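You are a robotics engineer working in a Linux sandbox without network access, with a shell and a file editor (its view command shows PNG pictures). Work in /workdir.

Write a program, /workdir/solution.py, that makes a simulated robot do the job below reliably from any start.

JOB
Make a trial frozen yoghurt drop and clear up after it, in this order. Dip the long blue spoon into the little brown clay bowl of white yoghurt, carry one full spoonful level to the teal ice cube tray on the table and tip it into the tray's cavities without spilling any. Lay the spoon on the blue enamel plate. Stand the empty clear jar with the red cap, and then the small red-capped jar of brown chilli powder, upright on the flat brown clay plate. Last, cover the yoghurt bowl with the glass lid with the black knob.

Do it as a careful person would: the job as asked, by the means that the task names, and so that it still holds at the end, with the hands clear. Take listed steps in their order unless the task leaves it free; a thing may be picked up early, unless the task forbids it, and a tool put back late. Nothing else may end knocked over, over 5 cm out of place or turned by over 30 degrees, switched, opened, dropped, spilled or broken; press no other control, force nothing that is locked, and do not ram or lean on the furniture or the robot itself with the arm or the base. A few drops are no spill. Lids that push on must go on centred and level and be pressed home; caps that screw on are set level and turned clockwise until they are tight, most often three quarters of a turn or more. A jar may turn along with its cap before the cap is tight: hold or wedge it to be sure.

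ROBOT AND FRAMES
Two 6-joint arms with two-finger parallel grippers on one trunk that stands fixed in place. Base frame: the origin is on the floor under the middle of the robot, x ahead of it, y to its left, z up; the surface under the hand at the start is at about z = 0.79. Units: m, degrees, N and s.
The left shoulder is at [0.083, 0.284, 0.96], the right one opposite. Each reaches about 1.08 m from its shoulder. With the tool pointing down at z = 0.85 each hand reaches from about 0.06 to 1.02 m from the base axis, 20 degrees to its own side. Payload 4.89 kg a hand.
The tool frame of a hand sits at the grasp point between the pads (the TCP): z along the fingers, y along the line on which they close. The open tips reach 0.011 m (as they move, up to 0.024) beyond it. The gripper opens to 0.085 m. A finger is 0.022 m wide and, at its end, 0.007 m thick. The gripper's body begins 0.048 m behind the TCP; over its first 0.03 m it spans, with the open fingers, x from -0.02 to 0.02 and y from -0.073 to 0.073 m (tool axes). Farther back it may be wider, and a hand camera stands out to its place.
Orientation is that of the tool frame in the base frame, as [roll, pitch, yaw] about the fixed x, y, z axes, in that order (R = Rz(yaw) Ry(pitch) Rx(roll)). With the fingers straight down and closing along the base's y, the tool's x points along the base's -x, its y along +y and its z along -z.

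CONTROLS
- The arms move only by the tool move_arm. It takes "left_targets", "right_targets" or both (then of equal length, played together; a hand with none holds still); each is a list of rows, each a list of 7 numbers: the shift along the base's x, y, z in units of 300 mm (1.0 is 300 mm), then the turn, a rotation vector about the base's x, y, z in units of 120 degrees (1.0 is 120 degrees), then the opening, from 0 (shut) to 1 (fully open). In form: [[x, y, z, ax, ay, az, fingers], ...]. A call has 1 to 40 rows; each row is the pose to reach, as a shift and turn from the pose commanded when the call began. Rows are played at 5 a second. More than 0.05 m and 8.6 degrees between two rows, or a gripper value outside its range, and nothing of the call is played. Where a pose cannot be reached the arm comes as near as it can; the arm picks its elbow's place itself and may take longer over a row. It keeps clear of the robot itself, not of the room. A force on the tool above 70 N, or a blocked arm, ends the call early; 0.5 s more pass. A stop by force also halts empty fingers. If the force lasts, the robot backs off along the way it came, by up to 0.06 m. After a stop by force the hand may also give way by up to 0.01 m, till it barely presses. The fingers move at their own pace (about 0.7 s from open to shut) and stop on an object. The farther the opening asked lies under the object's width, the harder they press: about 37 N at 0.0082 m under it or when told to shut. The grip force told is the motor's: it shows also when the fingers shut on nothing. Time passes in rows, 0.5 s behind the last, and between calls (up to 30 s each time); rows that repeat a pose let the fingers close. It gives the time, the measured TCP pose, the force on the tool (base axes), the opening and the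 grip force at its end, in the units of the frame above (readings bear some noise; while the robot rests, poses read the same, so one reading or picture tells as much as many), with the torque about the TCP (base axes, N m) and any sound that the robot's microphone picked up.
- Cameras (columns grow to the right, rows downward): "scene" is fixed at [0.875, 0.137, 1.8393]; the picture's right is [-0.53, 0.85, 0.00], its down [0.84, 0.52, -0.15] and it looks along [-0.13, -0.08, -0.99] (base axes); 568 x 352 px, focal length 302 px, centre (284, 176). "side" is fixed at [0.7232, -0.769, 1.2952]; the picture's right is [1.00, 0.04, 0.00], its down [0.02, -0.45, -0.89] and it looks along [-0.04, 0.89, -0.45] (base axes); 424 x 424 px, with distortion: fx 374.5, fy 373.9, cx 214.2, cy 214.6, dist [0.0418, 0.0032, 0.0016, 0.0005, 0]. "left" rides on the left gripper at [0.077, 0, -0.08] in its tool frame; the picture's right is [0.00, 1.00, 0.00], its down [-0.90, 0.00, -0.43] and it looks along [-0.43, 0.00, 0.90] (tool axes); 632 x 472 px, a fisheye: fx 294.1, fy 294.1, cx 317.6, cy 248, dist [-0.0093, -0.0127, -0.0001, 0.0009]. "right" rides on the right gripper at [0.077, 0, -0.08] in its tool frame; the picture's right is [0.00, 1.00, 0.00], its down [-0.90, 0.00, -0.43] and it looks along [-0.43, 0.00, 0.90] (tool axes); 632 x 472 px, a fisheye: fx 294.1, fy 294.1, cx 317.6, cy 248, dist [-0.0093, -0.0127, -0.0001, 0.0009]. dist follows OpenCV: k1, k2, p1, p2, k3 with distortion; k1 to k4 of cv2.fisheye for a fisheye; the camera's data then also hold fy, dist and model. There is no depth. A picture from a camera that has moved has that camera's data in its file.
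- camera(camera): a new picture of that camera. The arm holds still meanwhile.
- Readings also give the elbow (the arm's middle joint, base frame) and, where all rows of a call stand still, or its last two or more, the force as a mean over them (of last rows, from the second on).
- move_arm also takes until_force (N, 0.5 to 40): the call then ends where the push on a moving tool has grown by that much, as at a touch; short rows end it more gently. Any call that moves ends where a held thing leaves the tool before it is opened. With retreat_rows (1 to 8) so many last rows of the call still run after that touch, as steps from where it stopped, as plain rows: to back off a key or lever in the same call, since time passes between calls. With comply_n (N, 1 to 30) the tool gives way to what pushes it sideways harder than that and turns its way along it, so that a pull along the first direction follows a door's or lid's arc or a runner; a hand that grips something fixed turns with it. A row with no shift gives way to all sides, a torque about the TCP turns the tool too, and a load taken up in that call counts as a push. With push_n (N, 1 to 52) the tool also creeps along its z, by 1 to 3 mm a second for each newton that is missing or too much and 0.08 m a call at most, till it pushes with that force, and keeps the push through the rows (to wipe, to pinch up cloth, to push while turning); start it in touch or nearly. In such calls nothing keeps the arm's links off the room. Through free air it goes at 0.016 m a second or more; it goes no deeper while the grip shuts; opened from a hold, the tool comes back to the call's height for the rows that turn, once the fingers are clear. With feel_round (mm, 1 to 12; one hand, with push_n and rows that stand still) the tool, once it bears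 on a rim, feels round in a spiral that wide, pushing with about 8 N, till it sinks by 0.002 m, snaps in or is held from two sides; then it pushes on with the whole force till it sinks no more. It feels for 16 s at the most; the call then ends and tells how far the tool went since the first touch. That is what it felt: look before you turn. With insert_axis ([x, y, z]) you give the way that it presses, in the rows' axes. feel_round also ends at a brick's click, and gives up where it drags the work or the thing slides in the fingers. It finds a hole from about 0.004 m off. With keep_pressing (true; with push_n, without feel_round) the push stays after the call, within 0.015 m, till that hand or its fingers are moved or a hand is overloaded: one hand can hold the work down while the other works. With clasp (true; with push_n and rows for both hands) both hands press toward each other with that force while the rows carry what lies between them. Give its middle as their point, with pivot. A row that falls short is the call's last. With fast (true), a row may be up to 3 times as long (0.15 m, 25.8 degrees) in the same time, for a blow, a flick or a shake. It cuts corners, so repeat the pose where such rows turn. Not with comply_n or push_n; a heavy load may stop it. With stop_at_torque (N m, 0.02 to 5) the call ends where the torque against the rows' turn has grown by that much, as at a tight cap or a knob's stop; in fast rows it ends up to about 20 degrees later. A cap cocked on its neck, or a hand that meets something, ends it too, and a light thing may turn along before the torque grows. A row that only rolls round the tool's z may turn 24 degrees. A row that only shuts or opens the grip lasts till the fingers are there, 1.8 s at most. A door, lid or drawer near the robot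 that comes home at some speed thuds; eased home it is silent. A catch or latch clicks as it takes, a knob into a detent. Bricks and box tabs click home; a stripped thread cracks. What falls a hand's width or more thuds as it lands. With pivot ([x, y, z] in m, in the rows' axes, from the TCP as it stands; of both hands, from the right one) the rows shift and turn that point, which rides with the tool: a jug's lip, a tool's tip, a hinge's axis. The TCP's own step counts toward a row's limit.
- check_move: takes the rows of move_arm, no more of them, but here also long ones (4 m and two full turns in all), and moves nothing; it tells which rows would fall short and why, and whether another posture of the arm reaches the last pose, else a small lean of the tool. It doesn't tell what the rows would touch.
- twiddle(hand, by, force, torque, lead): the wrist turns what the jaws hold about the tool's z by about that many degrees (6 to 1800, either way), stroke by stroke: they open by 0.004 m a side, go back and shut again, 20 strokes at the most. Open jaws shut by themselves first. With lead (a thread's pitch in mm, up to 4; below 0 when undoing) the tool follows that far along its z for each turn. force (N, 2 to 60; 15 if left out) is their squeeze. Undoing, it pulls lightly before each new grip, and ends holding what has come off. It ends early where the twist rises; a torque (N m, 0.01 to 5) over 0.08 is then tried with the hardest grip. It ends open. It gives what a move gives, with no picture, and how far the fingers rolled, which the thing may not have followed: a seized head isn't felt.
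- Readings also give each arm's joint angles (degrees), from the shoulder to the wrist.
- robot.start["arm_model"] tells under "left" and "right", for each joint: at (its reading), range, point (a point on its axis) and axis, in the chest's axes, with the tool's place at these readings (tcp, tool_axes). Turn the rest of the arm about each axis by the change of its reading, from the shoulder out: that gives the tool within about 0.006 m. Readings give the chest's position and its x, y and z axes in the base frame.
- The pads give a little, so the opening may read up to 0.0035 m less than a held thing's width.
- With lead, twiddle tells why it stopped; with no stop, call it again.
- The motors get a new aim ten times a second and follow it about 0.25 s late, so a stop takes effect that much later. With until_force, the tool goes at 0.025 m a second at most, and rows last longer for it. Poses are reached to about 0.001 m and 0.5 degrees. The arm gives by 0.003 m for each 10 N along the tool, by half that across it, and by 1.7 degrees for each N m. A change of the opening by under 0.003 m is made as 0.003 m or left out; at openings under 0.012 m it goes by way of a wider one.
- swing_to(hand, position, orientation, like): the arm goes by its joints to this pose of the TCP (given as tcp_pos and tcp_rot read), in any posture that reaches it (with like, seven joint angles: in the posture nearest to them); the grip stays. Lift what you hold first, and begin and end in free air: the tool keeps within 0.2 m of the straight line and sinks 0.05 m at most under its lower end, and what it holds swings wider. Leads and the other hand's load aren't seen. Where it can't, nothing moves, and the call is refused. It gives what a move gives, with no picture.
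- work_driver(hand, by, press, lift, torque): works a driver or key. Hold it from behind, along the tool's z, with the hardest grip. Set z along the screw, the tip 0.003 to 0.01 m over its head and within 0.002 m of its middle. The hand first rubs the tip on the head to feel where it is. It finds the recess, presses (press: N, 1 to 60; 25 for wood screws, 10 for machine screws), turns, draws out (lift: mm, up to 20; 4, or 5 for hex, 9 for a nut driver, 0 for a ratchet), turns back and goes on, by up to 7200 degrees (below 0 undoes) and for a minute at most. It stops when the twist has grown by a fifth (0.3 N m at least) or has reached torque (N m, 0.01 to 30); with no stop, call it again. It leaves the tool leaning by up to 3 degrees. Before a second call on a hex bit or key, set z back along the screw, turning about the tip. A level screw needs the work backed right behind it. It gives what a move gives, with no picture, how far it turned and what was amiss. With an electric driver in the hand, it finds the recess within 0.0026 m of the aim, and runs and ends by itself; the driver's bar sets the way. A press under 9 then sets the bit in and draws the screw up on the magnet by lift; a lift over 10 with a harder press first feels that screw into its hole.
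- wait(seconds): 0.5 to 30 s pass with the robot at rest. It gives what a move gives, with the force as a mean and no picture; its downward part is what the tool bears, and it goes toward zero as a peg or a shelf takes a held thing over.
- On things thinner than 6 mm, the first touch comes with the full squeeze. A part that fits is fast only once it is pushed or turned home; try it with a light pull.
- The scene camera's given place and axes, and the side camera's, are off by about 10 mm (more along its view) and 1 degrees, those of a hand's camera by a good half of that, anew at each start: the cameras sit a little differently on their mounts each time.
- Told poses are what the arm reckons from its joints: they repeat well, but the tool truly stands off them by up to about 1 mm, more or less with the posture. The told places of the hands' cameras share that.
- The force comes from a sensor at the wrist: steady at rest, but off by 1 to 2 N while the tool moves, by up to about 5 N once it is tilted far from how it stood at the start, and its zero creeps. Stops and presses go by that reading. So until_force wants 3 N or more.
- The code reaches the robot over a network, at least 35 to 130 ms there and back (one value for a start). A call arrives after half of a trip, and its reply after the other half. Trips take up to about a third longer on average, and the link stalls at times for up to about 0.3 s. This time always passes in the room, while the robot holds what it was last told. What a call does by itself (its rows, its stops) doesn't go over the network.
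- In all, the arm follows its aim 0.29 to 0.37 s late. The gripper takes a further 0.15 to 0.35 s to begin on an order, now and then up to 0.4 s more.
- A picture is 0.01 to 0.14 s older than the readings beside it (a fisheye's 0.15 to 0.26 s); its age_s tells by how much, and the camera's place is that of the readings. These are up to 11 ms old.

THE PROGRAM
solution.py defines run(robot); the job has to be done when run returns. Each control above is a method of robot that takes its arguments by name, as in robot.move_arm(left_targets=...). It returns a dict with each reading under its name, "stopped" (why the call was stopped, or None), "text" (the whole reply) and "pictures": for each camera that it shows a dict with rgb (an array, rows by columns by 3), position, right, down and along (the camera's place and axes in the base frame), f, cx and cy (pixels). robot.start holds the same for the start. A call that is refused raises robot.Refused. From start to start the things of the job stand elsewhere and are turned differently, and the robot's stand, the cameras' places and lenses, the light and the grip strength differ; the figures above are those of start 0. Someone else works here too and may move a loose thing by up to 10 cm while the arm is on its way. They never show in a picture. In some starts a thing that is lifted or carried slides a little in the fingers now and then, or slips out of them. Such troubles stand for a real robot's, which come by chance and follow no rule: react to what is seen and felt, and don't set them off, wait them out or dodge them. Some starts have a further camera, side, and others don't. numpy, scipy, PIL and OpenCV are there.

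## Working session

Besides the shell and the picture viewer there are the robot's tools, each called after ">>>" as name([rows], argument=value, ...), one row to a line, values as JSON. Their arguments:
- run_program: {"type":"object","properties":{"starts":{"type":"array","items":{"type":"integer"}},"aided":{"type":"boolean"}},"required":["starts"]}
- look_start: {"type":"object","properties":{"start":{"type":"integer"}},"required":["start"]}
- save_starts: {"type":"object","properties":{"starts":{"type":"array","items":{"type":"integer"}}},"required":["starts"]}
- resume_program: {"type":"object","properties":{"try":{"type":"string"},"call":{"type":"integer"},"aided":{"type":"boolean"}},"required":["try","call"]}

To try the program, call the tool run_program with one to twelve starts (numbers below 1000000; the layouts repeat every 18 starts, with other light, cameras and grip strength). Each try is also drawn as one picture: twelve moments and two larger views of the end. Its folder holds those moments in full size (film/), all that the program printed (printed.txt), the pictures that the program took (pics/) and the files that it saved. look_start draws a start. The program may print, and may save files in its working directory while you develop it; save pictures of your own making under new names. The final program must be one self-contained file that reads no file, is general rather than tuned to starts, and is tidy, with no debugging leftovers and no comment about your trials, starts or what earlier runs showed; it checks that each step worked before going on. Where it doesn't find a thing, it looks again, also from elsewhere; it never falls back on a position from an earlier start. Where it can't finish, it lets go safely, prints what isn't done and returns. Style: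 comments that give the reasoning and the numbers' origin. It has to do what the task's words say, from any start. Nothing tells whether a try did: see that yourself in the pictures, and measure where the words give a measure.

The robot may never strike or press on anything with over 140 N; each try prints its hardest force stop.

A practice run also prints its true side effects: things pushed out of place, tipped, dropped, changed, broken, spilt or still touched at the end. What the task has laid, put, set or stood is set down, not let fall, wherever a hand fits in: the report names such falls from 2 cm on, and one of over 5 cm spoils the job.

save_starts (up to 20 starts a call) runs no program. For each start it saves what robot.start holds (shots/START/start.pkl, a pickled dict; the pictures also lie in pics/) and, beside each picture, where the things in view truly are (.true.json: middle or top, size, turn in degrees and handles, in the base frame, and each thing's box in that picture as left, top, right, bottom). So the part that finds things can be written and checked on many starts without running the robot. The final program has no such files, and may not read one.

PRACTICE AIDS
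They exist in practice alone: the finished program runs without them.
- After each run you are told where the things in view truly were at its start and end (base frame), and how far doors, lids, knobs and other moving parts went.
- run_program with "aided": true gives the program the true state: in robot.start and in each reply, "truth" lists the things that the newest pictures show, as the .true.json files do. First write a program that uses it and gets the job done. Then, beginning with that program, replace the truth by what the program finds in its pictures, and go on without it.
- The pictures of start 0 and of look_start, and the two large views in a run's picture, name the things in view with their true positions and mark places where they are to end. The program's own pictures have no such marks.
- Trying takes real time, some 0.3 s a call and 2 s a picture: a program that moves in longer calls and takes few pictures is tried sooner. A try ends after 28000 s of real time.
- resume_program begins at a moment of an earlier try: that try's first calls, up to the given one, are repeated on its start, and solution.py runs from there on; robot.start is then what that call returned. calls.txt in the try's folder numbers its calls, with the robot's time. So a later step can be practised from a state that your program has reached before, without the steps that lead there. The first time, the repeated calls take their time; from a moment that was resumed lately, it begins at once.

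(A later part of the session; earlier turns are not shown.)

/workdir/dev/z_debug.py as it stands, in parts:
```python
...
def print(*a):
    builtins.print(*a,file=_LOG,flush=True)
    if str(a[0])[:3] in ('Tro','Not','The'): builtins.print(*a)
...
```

View /workdir/runs/037_start58/film.png

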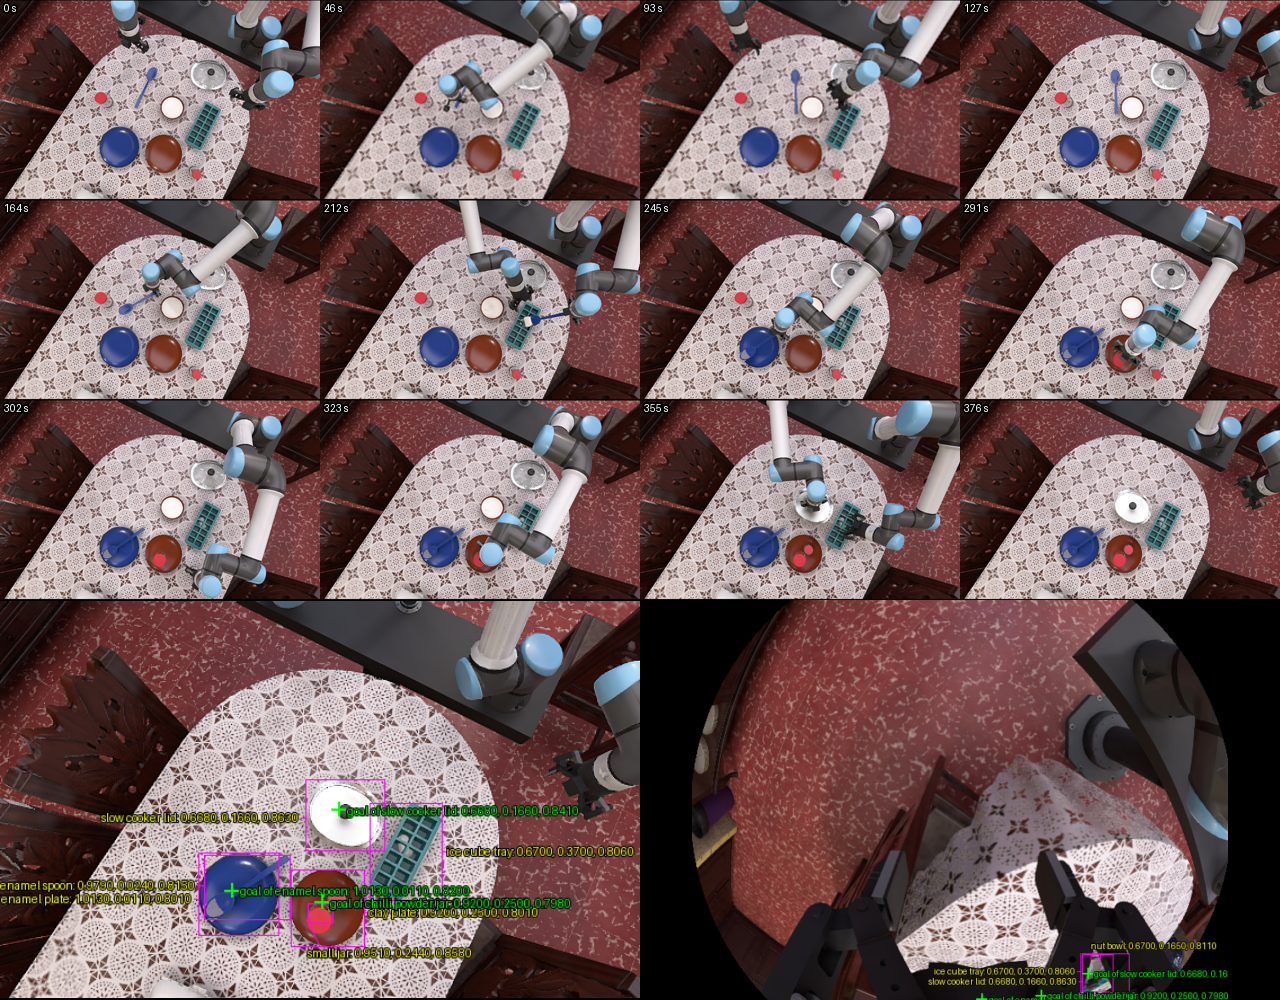

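>>> run_program(starts=[70,71,72,73,74,75,76,77,78,79,80,81])

```text
start 70: the program ran to its end; ended at 322 s after 268 calls; force stops 0; side effects: none; picture: runs/038_start70/film.png
truly, at the start (base frame, m): enamel spoon middle [0.67, -0.139, 0.793], turned -90.0 degrees; nut bowl middle [0.663, 0.085, 0.811], turned 90.0 degrees; ice cube tray middle [0.67, 0.32, 0.806], turned 0.0 degrees; enamel plate middle [0.92, -0.04, 0.801], turned -90.0 degrees; small jar middle [0.83, -0.24, 0.854], turned -90.0 degrees; clay plate middle [0.92, 0.2, 0.801], turned -90.0 degrees; chilli powder jar middle [0.92, 0.39, 0.844], turned -90.0 degrees; slow cooker lid middle [0.411, -0.078, 0.821], turned -127.0 degrees; small jar cap middle [0.83, -0.24, 0.929], turned -90.0 degrees
truly, at the end (base frame, m): enamel spoon middle [0.88, -0.039, 0.814], turned 0.0 degrees; nut bowl middle [0.663, 0.085, 0.811], turned 90.0 degrees; ice cube tray middle [0.67, 0.32, 0.806], turned 0.0 degrees; enamel plate middle [0.922, -0.04, 0.801], turned -90.0 degrees; small jar middle [0.95, 0.192, 0.858], turned -60.0 degrees; clay plate middle [0.92, 0.2, 0.801], turned -90.0 degrees; chilli powder jar middle [0.885, 0.209, 0.848], turned 177.0 degrees; slow cooker lid middle [0.664, 0.081, 0.863], turned -105.0 degrees
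Trouble while trying to tip a spoonful of yoghurt into the tray: the spoon slipped out of the hand.
The job is done.

start 71: the program ran to its end; ended at 250 s after 217 calls; force stops 0; side effects: none; picture: runs/038_start71/film.png
truly, at the start (base frame, m): enamel spoon middle [0.67, -0.139, 0.793], turned -90.0 degrees; nut bowl middle [0.689, 0.154, 0.811], turned 180.0 degrees; ice cube tray middle [0.67, 0.32, 0.806], turned 0.0 degrees; enamel plate middle [0.92, -0.04, 0.801], turned -90.0 degrees; small jar middle [0.83, -0.24, 0.854], turned -90.0 degrees; clay plate middle [0.92, 0.2, 0.801], turned -90.0 degrees; chilli powder jar middle [0.92, 0.39, 0.844], turned -90.0 degrees; slow cooker lid middle [0.405, -0.053, 0.821], turned -88.0 degrees; small jar cap middle [0.83, -0.24, 0.929], turned -90.0 degrees; chilli powder jar cap middle [0.92, 0.39, 0.909], turned -90.0 degrees
truly, at the end (base frame, m): enamel spoon middle [0.886, -0.024, 0.814], turned -24.0 degrees; nut bowl middle [0.689, 0.154, 0.811], turned 180.0 degrees; ice cube tray middle [0.67, 0.32, 0.806], turned 0.0 degrees; enamel plate middle [0.92, -0.04, 0.801], turned -90.0 degrees; small jar middle [0.948, 0.193, 0.858], turned -60.0 degrees; clay plate middle [0.92, 0.2, 0.801], turned -90.0 degrees; chilli powder jar middle [0.884, 0.211, 0.848], turned -100.0 degrees; slow cooker lid middle [0.691, 0.152, 0.863], turned -63.0 degrees
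The job is done.

start 72: the program ran to its end; ended at 260 s after 218 calls; force stops 0; side effects: none; picture: runs/038_start72/film.png
truly, at the start (base frame, m): enamel spoon middle [0.72, -0.139, 0.793], turned -90.0 degrees; nut bowl middle [0.7, 0.078, 0.811], turned -90.0 degrees; ice cube tray middle [0.72, 0.32, 0.806], turned 0.0 degrees; enamel plate middle [0.918, -0.037, 0.801], turned 89.0 degrees; small jar middle [0.88, -0.24, 0.854], turned -90.0 degrees; clay plate middle [0.97, 0.2, 0.801], turned -90.0 degrees; chilli powder jar middle [0.97, 0.39, 0.844], turned -90.0 degrees; slow cooker lid middle [0.424, 0.063, 0.821], turned -119.0 degrees; small jar cap middle [0.88, -0.24, 0.929], turned -90.0 degrees
truly, at the end (base frame, m): enamel spoon middle [0.881, -0.042, 0.815], turned 5.0 degrees; nut bowl middle [0.7, 0.078, 0.811], turned -90.0 degrees; ice cube tray middle [0.72, 0.32, 0.806], turned 0.0 degrees; enamel plate middle [0.918, -0.037, 0.801], turned 89.0 degrees; small jar middle [0.999, 0.193, 0.858], turned -60.0 degrees; clay plate middle [0.97, 0.2, 0.801], turned -90.0 degrees; chilli powder jar middle [0.932, 0.21, 0.848], turned -100.0 degrees; slow cooker lid middle [0.701, 0.079, 0.863], turned -134.0 degrees
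The job is done.

start 73: the program ran to its end; ended at 280 s after 219 calls; force stops 0; side effects: none; picture: runs/038_start73/film.png
truly, at the start (base frame, m): enamel spoon middle [0.67, -0.239, 0.793], turned -90.0 degrees; nut bowl middle [0.695, 0.045, 0.811], turned 160.0 degrees; ice cube tray middle [0.67, 0.22, 0.806], turned 0.0 degrees; enamel plate middle [0.92, -0.14, 0.801], turned -90.0 degrees; small jar middle [0.83, -0.34, 0.854], turned -90.0 degrees; clay plate middle [0.92, 0.1, 0.801], turned -90.0 degrees; chilli powder jar middle [0.92, 0.29, 0.844], turned -90.0 degrees; slow cooker lid middle [0.396, -0.008, 0.821], turned 150.0 degrees; small jar cap middle [0.83, -0.34, 0.929], turned -90.0 degrees
truly, at the end (base frame, m): enamel spoon middle [0.884, -0.127, 0.814], turned -20.0 degrees; nut bowl middle [0.695, 0.045, 0.811], turned 160.0 degrees; ice cube tray middle [0.67, 0.22, 0.806], turned 0.0 degrees; enamel plate middle [0.92, -0.14, 0.801], turned -90.0 degrees; small jar middle [0.949, 0.091, 0.858], turned -71.0 degrees; clay plate middle [0.92, 0.1, 0.801], turned -90.0 degrees; chilli powder jar middle [0.883, 0.108, 0.848], turned -100.0 degrees; slow cooker lid middle [0.698, 0.044, 0.863], turned 169.0 degrees
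The job is done.

start 74: the program ran to its end; ended at 270 s after 222 calls; force stops 0; side effects: none; picture: runs/038_start74/film.png
truly, at the start (base frame, m): enamel spoon middle [0.677, -0.1, 0.793], turned 172.0 degrees; nut bowl middle [0.685, 0.1, 0.811], turned 51.0 degrees; ice cube tray middle [0.72, 0.32, 0.806], turned 0.0 degrees; enamel plate middle [0.97, -0.04, 0.801], turned -90.0 degrees; small jar middle [0.88, -0.24, 0.854], turned -90.0 degrees; clay plate middle [0.97, 0.2, 0.801], turned -90.0 degrees; chilli powder jar middle [0.97, 0.39, 0.844], turned -90.0 degrees; slow cooker lid middle [0.452, 0.192, 0.821], turned 2.0 degrees; small jar cap middle [0.88, -0.24, 0.929], turned -90.0 degrees
truly, at the end (base frame, m): enamel spoon middle [0.934, -0.023, 0.814], turned -25.0 degrees; nut bowl middle [0.685, 0.101, 0.811], turned 51.0 degrees; ice cube tray middle [0.72, 0.32, 0.806], turned 0.0 degrees; enamel plate middle [0.97, -0.04, 0.801], turned -90.0 degrees; small jar middle [1.0, 0.192, 0.858], turned -60.0 degrees; clay plate middle [0.97, 0.2, 0.801], turned -90.0 degrees; chilli powder jar middle [0.932, 0.21, 0.848], turned -99.0 degrees; slow cooker lid middle [0.684, 0.098, 0.863], turned 2.0 degrees
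The job is done.

start 75: the program ran to its end; ended at 274 s after 217 calls; force stops 0; side effects: none; picture: runs/038_start75/film.png
truly, at the start (base frame, m): enamel spoon middle [0.585, -0.095, 0.793], turned 5.0 degrees; nut bowl middle [0.68, 0.122, 0.811], turned -23.0 degrees; ice cube tray middle [0.67, 0.32, 0.806], turned 0.0 degrees; enamel plate middle [0.92, -0.04, 0.801], turned -90.0 degrees; small jar middle [0.83, -0.24, 0.854], turned -90.0 degrees; clay plate middle [0.92, 0.2, 0.801], turned -90.0 degrees; chilli powder jar middle [0.92, 0.39, 0.844], turned -90.0 degrees; slow cooker lid middle [0.468, 0.061, 0.821], turned -91.0 degrees; chilli powder jar cap middle [0.92, 0.39, 0.909], turned -90.0 degrees; small jar cap middle [0.83, -0.24, 0.929], turned -90.0 degrees
truly, at the end (base frame, m): enamel spoon middle [0.879, -0.033, 0.814], turned -10.0 degrees; nut bowl middle [0.68, 0.122, 0.811], turned -23.0 degrees; ice cube tray middle [0.67, 0.32, 0.806], turned 0.0 degrees; enamel plate middle [0.92, -0.04, 0.801], turned -90.0 degrees; small jar middle [0.947, 0.196, 0.858], turned -60.0 degrees; clay plate middle [0.92, 0.2, 0.801], turned -90.0 degrees; chilli powder jar middle [0.882, 0.213, 0.848], turned -100.0 degrees; slow cooker lid middle [0.678, 0.121, 0.863], turned -71.0 degrees
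The job is done.

start 76: the program ran to its end; ended at 283 s after 223 calls; force stops 0; side effects: none; picture: runs/038_start76/film.png
truly, at the start (base frame, m): enamel spoon middle [0.635, -0.041, 0.793], turned -174.0 degrees; nut bowl middle [0.67, 0.165, 0.811], turned -31.0 degrees; ice cube tray middle [0.67, 0.37, 0.806], turned 0.0 degrees; enamel plate middle [1.013, 0.011, 0.801], turned -89.0 degrees; small jar middle [0.83, -0.19, 0.854], turned -90.0 degrees; clay plate middle [0.92, 0.25, 0.801], turned -90.0 degrees; chilli powder jar middle [0.92, 0.44, 0.844], turned -90.0 degrees; slow cooker lid middle [0.368, 0.265, 0.821], turned -63.0 degrees; small jar cap middle [0.83, -0.19, 0.929], turned -90.0 degrees; chilli powder jar cap middle [0.92, 0.44, 0.909], turned -90.0 degrees
truly, at the end (base frame, m): enamel spoon middle [0.978, 0.026, 0.814], turned -25.0 degrees; nut bowl middle [0.67, 0.165, 0.811], turned -31.0 degrees; ice cube tray middle [0.67, 0.37, 0.806], turned 0.0 degrees; enamel plate middle [1.013, 0.011, 0.801], turned -89.0 degrees; small jar middle [0.949, 0.243, 0.858], turned -60.0 degrees; clay plate middle [0.92, 0.25, 0.801], turned -90.0 degrees; chilli powder jar middle [0.881, 0.262, 0.848], turned -100.0 degrees; slow cooker lid middle [0.67, 0.163, 0.863], turned -94.0 degrees
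The job is done.

start 77: the program ran to its end; ended at 267 s after 218 calls; force stops 0; side effects: none; picture: runs/038_start77/film.png
truly, at the start (base frame, m): enamel spoon middle [0.67, -0.139, 0.793], turned -90.0 degrees; nut bowl middle [0.576, 0.11, 0.811], turned 46.0 degrees; ice cube tray middle [0.67, 0.32, 0.806], turned 0.0 degrees; enamel plate middle [0.92, -0.04, 0.801], turned -90.0 degrees; small jar middle [0.83, -0.24, 0.854], turned -90.0 degrees; clay plate middle [0.92, 0.2, 0.801], turned -90.0 degrees; chilli powder jar middle [0.92, 0.39, 0.844], turned -90.0 degrees; slow cooker lid middle [0.463, -0.146, 0.821], turned 9.0 degrees; small jar cap middle [0.83, -0.24, 0.929], turned -90.0 degrees
truly, at the end (base frame, m): enamel spoon middle [0.887, -0.021, 0.814], turned -30.0 degrees; nut bowl middle [0.577, 0.11, 0.811], turned 46.0 degrees; ice cube tray middle [0.67, 0.32, 0.806], turned 0.0 degrees; enamel plate middle [0.922, -0.041, 0.801], turned -90.0 degrees; small jar middle [0.948, 0.193, 0.858], turned -60.0 degrees; clay plate middle [0.92, 0.2, 0.801], turned -90.0 degrees; chilli powder jar middle [0.883, 0.211, 0.848], turned -97.0 degrees; slow cooker lid middle [0.575, 0.109, 0.863], turned 29.0 degrees
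The job is done.

start 78: the program ran to its end; ended at 266 s after 217 calls; force stops 0; side effects: none; picture: runs/038_start78/film.png
truly, at the start (base frame, m): enamel spoon middle [0.67, -0.139, 0.793], turned -90.0 degrees; nut bowl middle [0.657, 0.129, 0.811], turned -81.0 degrees; ice cube tray middle [0.67, 0.32, 0.806], turned 0.0 degrees; enamel plate middle [0.92, -0.04, 0.801], turned -90.0 degrees; small jar middle [0.83, -0.24, 0.854], turned -90.0 degrees; clay plate middle [0.92, 0.2, 0.801], turned -90.0 degrees; chilli powder jar middle [0.92, 0.39, 0.844], turned -90.0 degrees; slow cooker lid middle [0.343, 0.0, 0.821], turned -124.0 degrees; small jar cap middle [0.83, -0.24, 0.929], turned -90.0 degrees; chilli powder jar cap middle [0.92, 0.39, 0.909], turned -90.0 degrees
truly, at the end (base frame, m): enamel spoon middle [0.888, -0.022, 0.814], turned -30.0 degrees; nut bowl middle [0.657, 0.129, 0.811], turned -81.0 degrees; ice cube tray middle [0.67, 0.32, 0.806], turned 0.0 degrees; enamel plate middle [0.92, -0.04, 0.801], turned -90.0 degrees; small jar middle [0.948, 0.193, 0.858], turned -60.0 degrees; clay plate middle [0.92, 0.2, 0.801], turned -90.0 degrees; chilli powder jar middle [0.882, 0.21, 0.848], turned -100.0 degrees; slow cooker lid middle [0.658, 0.13, 0.863], turned -99.0 degrees
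The job is done.

start 79: the program ran to its end; ended at 321 s after 262 calls; force stops 0; side effects: none; picture: runs/038_start79/film.png
truly, at the start (base frame, m): enamel spoon middle [0.531, -0.266, 0.793], turned -92.0 degrees; nut bowl middle [0.691, 0.075, 0.811], turned -50.0 degrees; ice cube tray middle [0.67, 0.32, 0.806], turned 0.0 degrees; enamel plate middle [0.92, -0.04, 0.801], turned -90.0 degrees; small jar middle [0.83, -0.24, 0.854], turned -90.0 degrees; clay plate middle [0.92, 0.2, 0.801], turned -90.0 degrees; chilli powder jar middle [0.92, 0.39, 0.844], turned -90.0 degrees; slow cooker lid middle [0.41, 0.081, 0.821], turned 127.0 degrees; chilli powder jar cap middle [0.92, 0.39, 0.909], turned -90.0 degrees; small jar cap middle [0.83, -0.24, 0.929], turned -90.0 degrees
truly, at the end (base frame, m): enamel spoon middle [0.885, -0.041, 0.815], turned 5.0 degrees; nut bowl middle [0.691, 0.075, 0.811], turned -50.0 degrees; ice cube tray middle [0.67, 0.32, 0.806], turned 0.0 degrees; enamel plate middle [0.92, -0.04, 0.801], turned -90.0 degrees; small jar middle [0.949, 0.195, 0.858], turned -48.0 degrees; clay plate middle [0.92, 0.2, 0.801], turned -90.0 degrees; chilli powder jar middle [0.885, 0.215, 0.848], turned -100.0 degrees; slow cooker lid middle [0.691, 0.075, 0.863], turned 110.0 degrees
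The job is done.

start 80: the program ran to its end; ended at 315 s after 273 calls; force stops 0; side effects: none; picture: runs/038_start80/film.png
truly, at the start (base frame, m): enamel spoon middle [0.593, -0.108, 0.793], turned 0.0 degrees; nut bowl middle [0.649, 0.121, 0.811], turned -31.0 degrees; ice cube tray middle [0.67, 0.32, 0.806], turned 0.0 degrees; enamel plate middle [0.92, -0.04, 0.801], turned -90.0 degrees; small jar middle [0.83, -0.24, 0.854], turned -90.0 degrees; clay plate middle [0.92, 0.2, 0.801], turned -90.0 degrees; chilli powder jar middle [0.92, 0.39, 0.844], turned -90.0 degrees; slow cooker lid middle [0.37, 0.179, 0.821], turned 180.0 degrees; chilli powder jar cap middle [0.92, 0.39, 0.909], turned -90.0 degrees; small jar cap middle [0.83, -0.24, 0.929], turned -90.0 degrees
truly, at the end (base frame, m): enamel spoon middle [0.888, -0.02, 0.814], turned -30.0 degrees; nut bowl middle [0.649, 0.121, 0.811], turned -31.0 degrees; ice cube tray middle [0.67, 0.32, 0.806], turned 0.0 degrees; enamel plate middle [0.92, -0.04, 0.801], turned -90.0 degrees; small jar middle [0.948, 0.192, 0.858], turned -59.0 degrees; clay plate middle [0.92, 0.2, 0.801], turned -90.0 degrees; chilli powder jar middle [0.88, 0.211, 0.848], turned -102.0 degrees; slow cooker lid middle [0.648, 0.121, 0.863], turned 163.0 degrees
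Trouble while trying to tip a spoonful of yoghurt into the tray: the spoon slipped out of the hand.
The job is done.

start 81: the program ran to its end; ended at 284 s after 220 calls; force stops 0; side effects: none; picture: runs/038_start81/film.png
truly, at the start (base frame, m): enamel spoon middle [0.67, -0.189, 0.793], turned -90.0 degrees; nut bowl middle [0.532, -0.06, 0.811], turned 146.0 degrees; ice cube tray middle [0.67, 0.27, 0.806], turned 0.0 degrees; enamel plate middle [0.92, -0.09, 0.801], turned -90.0 degrees; small jar middle [0.83, -0.29, 0.854], turned -90.0 degrees; clay plate middle [0.92, 0.15, 0.801], turned -90.0 degrees; chilli powder jar middle [0.92, 0.34, 0.844], turned -90.0 degrees; slow cooker lid middle [0.347, 0.17, 0.821], turned -175.0 degrees; small jar cap middle [0.83, -0.29, 0.929], turned -90.0 degrees; chilli powder jar cap middle [0.92, 0.34, 0.909], turned -90.0 degrees
truly, at the end (base frame, m): enamel spoon middle [0.886, -0.071, 0.814], turned -30.0 degrees; nut bowl middle [0.532, -0.06, 0.811], turned 146.0 degrees; ice cube tray middle [0.67, 0.27, 0.806], turned 0.0 degrees; enamel plate middle [0.92, -0.09, 0.801], turned -90.0 degrees; small jar middle [0.95, 0.143, 0.858], turned -70.0 degrees; clay plate middle [0.92, 0.15, 0.801], turned -90.0 degrees; chilli powder jar middle [0.885, 0.16, 0.848], turned -100.0 degrees; slow cooker lid middle [0.534, -0.062, 0.863], turned 155.0 degrees
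The job is done.
```

```bash
cd /workdir; cmp solution.py /tmp/sol_before.py && echo unchanged; cat tmp/ck.py; echo ----; cat tmp/pp.py; echo ----; cat tmp/js.py; python3 tmp/ck.py 038; for d in runs/038_*; do echo "$d: $(tr '\n' '|' < $d/printed.txt)"; done
```

```text
unchanged
# loaded spoon over the tray, and the tray afterwards, for clean-build runs
exec(open('tmp/common.py').read())
import sys,re,os
ims=[]
def crop(f,colour,half):
    im=cv2.imread(f); m=(colour_map(colour,im[...,::-1]/220.)>0.6).astype(np.uint8); m=cv2.dilate(m,np.ones((5,5),np.uint8))
    n,lab,st,c=cv2.connectedComponentsWithStats(m); x,y=c[1+st[1:,4].argmax()].astype(int) if n>1 else (316,236)
    im=np.pad(im,((half,half),(half,half),(0,0)))[y:y+2*half,x:x+2*half]; return cv2.resize(im[::-1,::-1],(300,300),interpolation=cv2.INTER_CUBIC)
for run in sorted(glob.glob(f'runs/{sys.argv[1]}*')):
    s=''.join(l.split()[3][0] for l in open(run+'/calls.txt')).replace('wccc','L')
    L=[int(os.path.basename(f)[:3]) for f in sorted(glob.glob(run+'/pics/*_scene.png'))][2:]
    first=s.find('wcm',20); m=list(re.finditer('LmLmmmL',s[:first]))[-1]; k=s[:m.start()].count('L')
    ims_=[]
    fs=lambda n:[f'{run}/pics/{n+1:03d}_left.png',f'{run}/pics/{n+2:03d}_right.png']
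    pos=lambda f:np.array(json.load(open(f[:-3]+'json'))['position'])
    w=int(np.argmin([length(pos(a)-pos(b)) for a,b in zip(fs(L[k]),fs(L[k+1]))]))
    a=crop(fs(L[k])[w],'teal',170); cv2.putText(a,run[-2:],(5,25),0,0.9,(0,255,255),2)
    ims+=[a,crop(fs(L[k+3])[w],'teal',150),crop(f'{run}/pics/{L[-1]:03d}_scene.png','teal',105)]
    print(run,s.count('wcm'),'jar lifts')
sheet(ims,6)
----
# pp.py rundir cols name...
exec(open('tmp/common.py').read())
import sys
ims=[]
for n in sys.argv[3:]:
    im=cv2.imread(f'runs/{sys.argv[1]}/pics/{n}.png')
    if 'scene' in n: im=cv2.resize(im[130:307,210:447],(632,472),interpolation=cv2.INTER_CUBIC)
    cv2.putText(im,n,(5,20),0,0.7,(0,255,255),2); ims.append(im)
sheet(ims,int(sys.argv[2]))
----
# the slide pictures of clean-build runs
exec(open('tmp/common.py').read())
import sys,os
ims=[]
for run in sorted(glob.glob(f'runs/{sys.argv[1]}*')):
    fs=sorted(os.path.basename(f) for f in glob.glob(run+'/pics/*.png')); N={int(f[:3]) for f in fs}
    for f in fs:
        n=int(f[:3])
        if n>40 and n-1 not in N and n+1 not in N:
            im=cv2.imread(f'{run}/pics/{f}')[120:440,160:480].copy(); cv2.putText(im,run[-2:]+' '+f[:5],(5,22),0,0.7,(0,255,255),2); ims.append(cv2.resize(im,(256,256)))
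sheet(ims,7)
runs/038_start70 2 jar lifts
runs/038_start71 2 jar lifts
runs/038_start72 2 jar lifts
runs/038_start73 2 jar lifts
runs/038_start74 2 jar lifts
runs/038_start75 2 jar lifts
runs/038_start76 2 jar lifts
runs/038_start77 2 jar lifts
runs/038_start78 2 jar lifts
runs/038_start79 4 jar lifts
runs/038_start80 2 jar lifts
runs/038_start81 2 jar lifts
runs/038_start70: Trouble while trying to tip a spoonful of yoghurt into the tray: the spoon slipped out of the hand.|The job is done.|
runs/038_start71: The job is done.|
runs/038_start72: The job is done.|
runs/038_start73: The job is done.|
runs/038_start74: The job is done.|
runs/038_start75: The job is done.|
runs/038_start76: The job is done.|
runs/038_start77: The job is done.|
runs/038_start78: The job is done.|
runs/038_start79: The job is done.|
runs/038_start80: Trouble while trying to tip a spoonful of yoghurt into the tray: the spoon slipped out of the hand.|The job is done.|
runs/038_start81: The job is done.|
```

View /workdir/tmp/m.png

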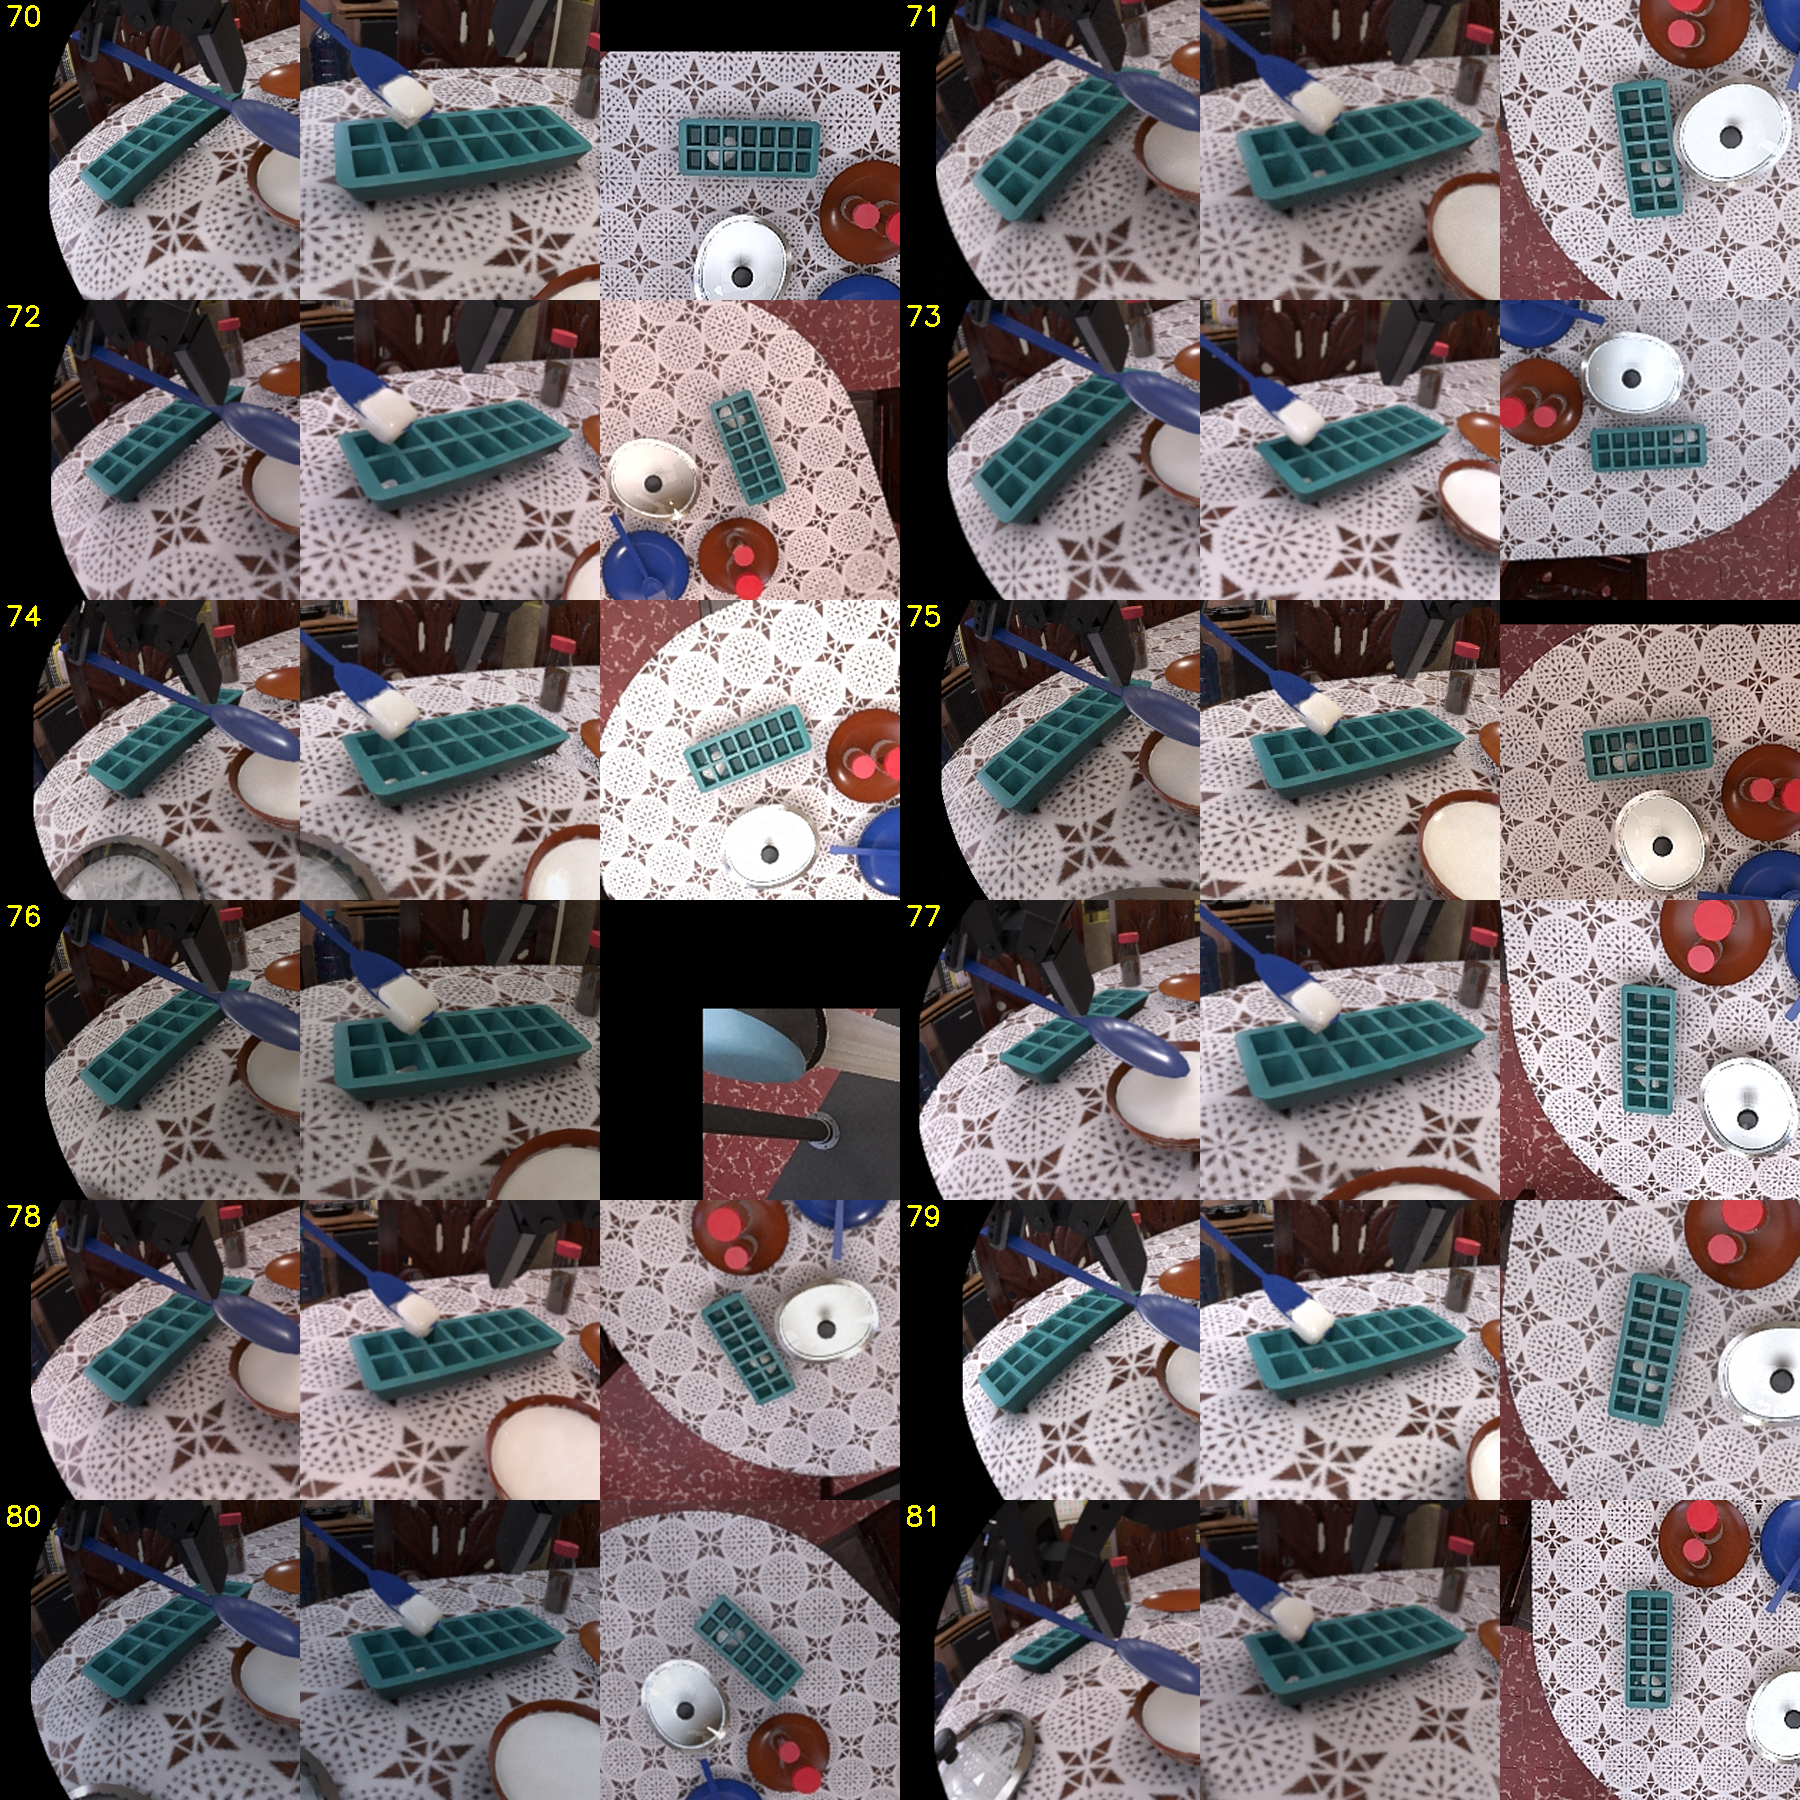

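```bash
cd /workdir; python3 tmp/js.py 038_start79; cp tmp/m.png tmp/m79.png
python3 - <<'E'
import glob,cv2
f=sorted(glob.glob('runs/038_start76/pics/*_scene.png'))[-1]
cv2.imwrite('tmp/m76.png',cv2.resize(cv2.imread(f),None,fx=2,fy=2,interpolation=cv2.INTER_CUBIC)); print(f)
E
for s in 71 70 80 79; do echo $s; awk '{printf "%s", substr($4,1,1)}' runs/038_start$s/calls.txt | sed 's/wccc/L/g'; echo; done
for s in 70 80; do echo $s; sed -n 36,62p runs/038_start$s/calls.txt | tr '\n' ';'; echo; ls runs/038_start$s/pics | grep scene | head -14 | tr '\n' ' '; echo; done
```

```text
runs/038_start76/pics/243_scene.png
71
mwccmwccmwccmwccmwcLLmLmmLmmmmLmmLmLmLmmmLmLmmmLmLLmmLmmmmLLLmLmmLmmwcmLmmmmLLLmLmmLmmwcmLmmmmLLLmLmmLmmmmLmmmmLmmL
70
mwccmwccmwccmwccmwcLLmLmmLmmmmLmmmmmmLmLLmmLmmLmmmmLmmLmLmLmmmLmLmmmLmLLmmLmmmmLLLmLmmLmmwcmLmmmmLLLmLmmLmmwcmLmmmmLLLmLmmLmmmmLmmLmmLmmmmLmmL
80
mwccmwccmwccmwccmwcLLmLmmLmmmmmmmmmLmLLmmLmmLmLmLmmLmmmmLmmLmLmLmmmLmLmmmLmLLmmLmmmmLLLmLmmLmmwcmLmmmmLLLmLmmLmmwcmLmmmmLLLmLmmLmmLmmmmLmmmmLmmL
79
mwccmwccmwccmwccmwcLLmLmmLmmmmLmmLmLmLmmmLmLmmmLmLLmmLmmmmLLLmLmmLmmwcmmmLmLmmLmmwcmLmmmmLLLmLmmLmmwcmmmLmLmmLmmwcmLmmmmLLLmmLmmLmmmmLmmmmLmmL
70
36 53.0 s camera;37 53.0 s camera;38 53.1 s camera;39 55.7 s move_arm;40 56.5 s move_arm;41 58.4 s move_arm;42 59.9 s move_arm;43 61.0 s wait;44 61.0 s camera;45 61.1 s camera;46 61.2 s camera;47 63.8 s move_arm;48 65.3 s move_arm;49 67.2 s move_arm;50 68.1 s move_arm;51 69.2 s move_arm;52 73.3 s move_arm;53 74.3 s wait;54 74.4 s camera;55 74.5 s camera;56 74.6 s camera;57 80.8 s move_arm;58 81.9 s wait;59 81.9 s camera;60 82.0 s camera;61 82.1 s camera;62 84.2 s wait;
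000_scene.json 000_scene.png 023_scene.json 023_scene.png 026_scene.json 026_scene.png 030_scene.json 030_scene.png 036_scene.json 036_scene.png 043_scene.json 043_scene.png 052_scene.json 052_scene.png 
80
36 53.1 s camera;37 53.2 s camera;38 53.3 s camera;39 56.9 s move_arm;40 57.8 s move_arm;41 59.4 s move_arm;42 60.7 s move_arm;43 62.1 s move_arm;44 64.0 s move_arm;45 64.8 s move_arm;46 65.9 s move_arm;47 71.1 s move_arm;48 72.2 s wait;49 72.2 s camera;50 72.3 s camera;51 72.4 s camera;52 78.1 s move_arm;53 79.2 s wait;54 79.2 s camera;55 79.3 s camera;56 79.3 s camera;57 81.6 s wait;58 81.6 s camera;59 81.7 s camera;60 81.8 s camera;61 87.7 s move_arm;62 93.0 s move_arm;
000_scene.json 000_scene.png 023_scene.json 023_scene.png 026_scene.json 026_scene.png 030_scene.json 030_scene.png 036_scene.json 036_scene.png 043_scene.json 043_scene.png 059_scene.json 059_scene.png 
```

View /workdir/tmp/m76.png

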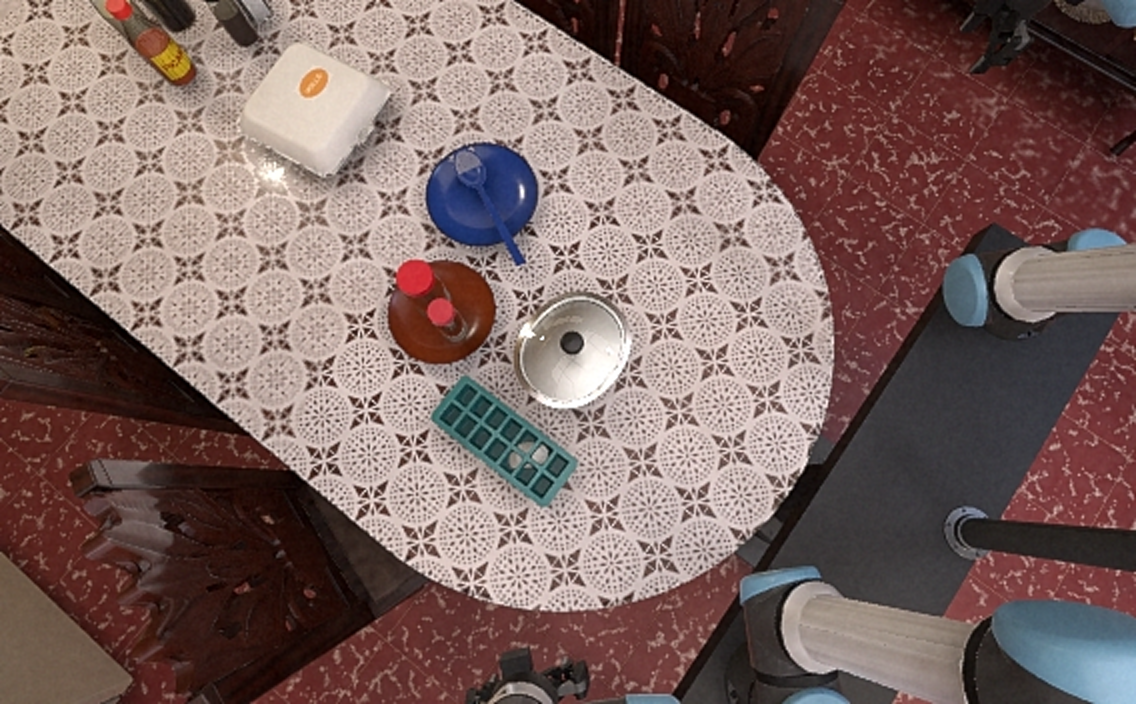

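View /workdir/tmp/m79.png

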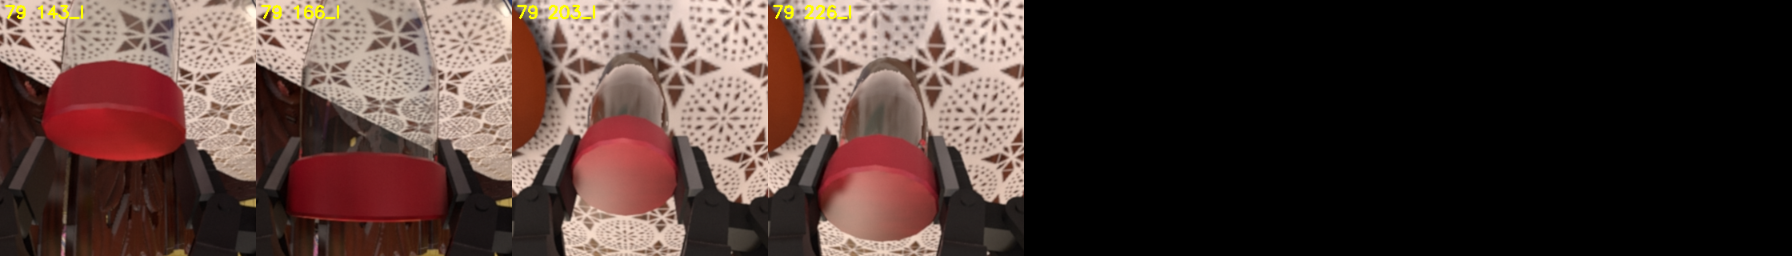

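View /workdir/runs/038_start70/film.png

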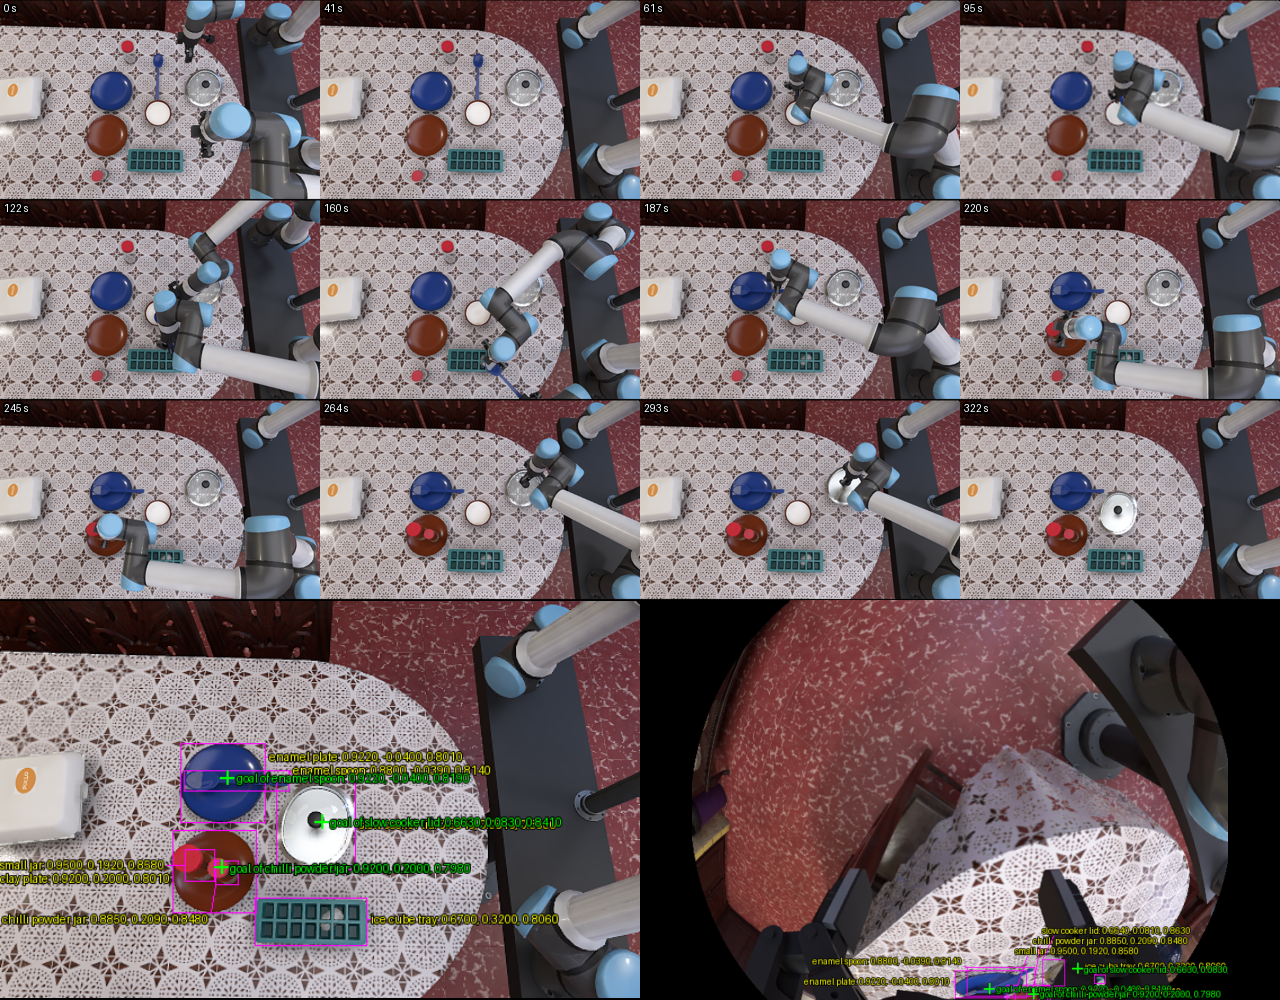

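View /workdir/runs/038_start80/film.png

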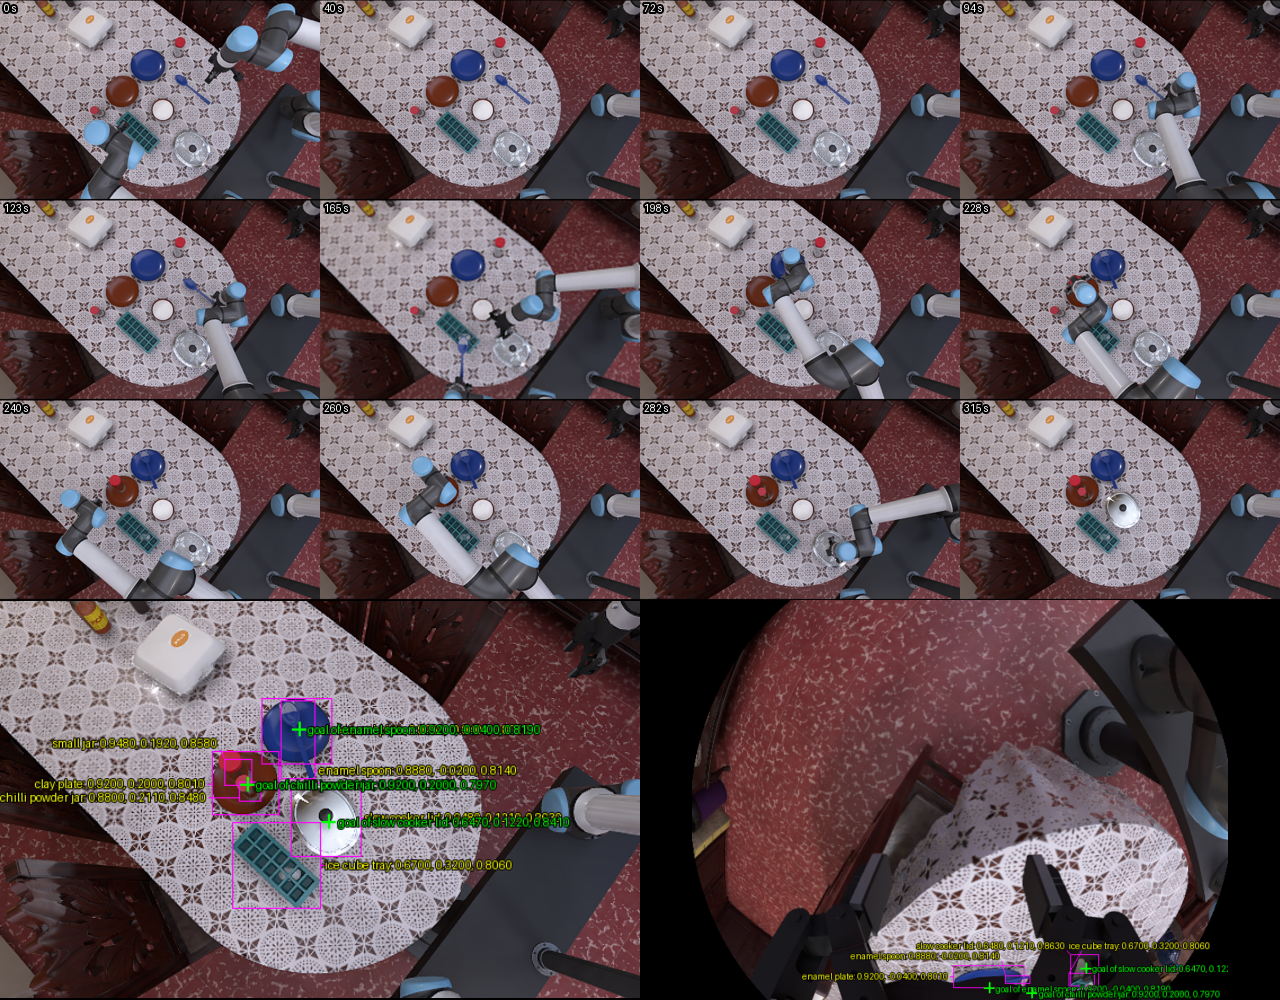

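```bash
cd /workdir; cmp solution.py /tmp/sol_before.py && echo "same file as was tried"; python3 -c "import ast; ast.parse(open('solution.py').read()); print('parses')"; grep -n -i -E "truth|debug|open\(|imwrite|pickle|sleep" solution.py || echo "no file access or debugging leftovers"
```

```text
same file as was tried
parses
no file access or debugging leftovers
```

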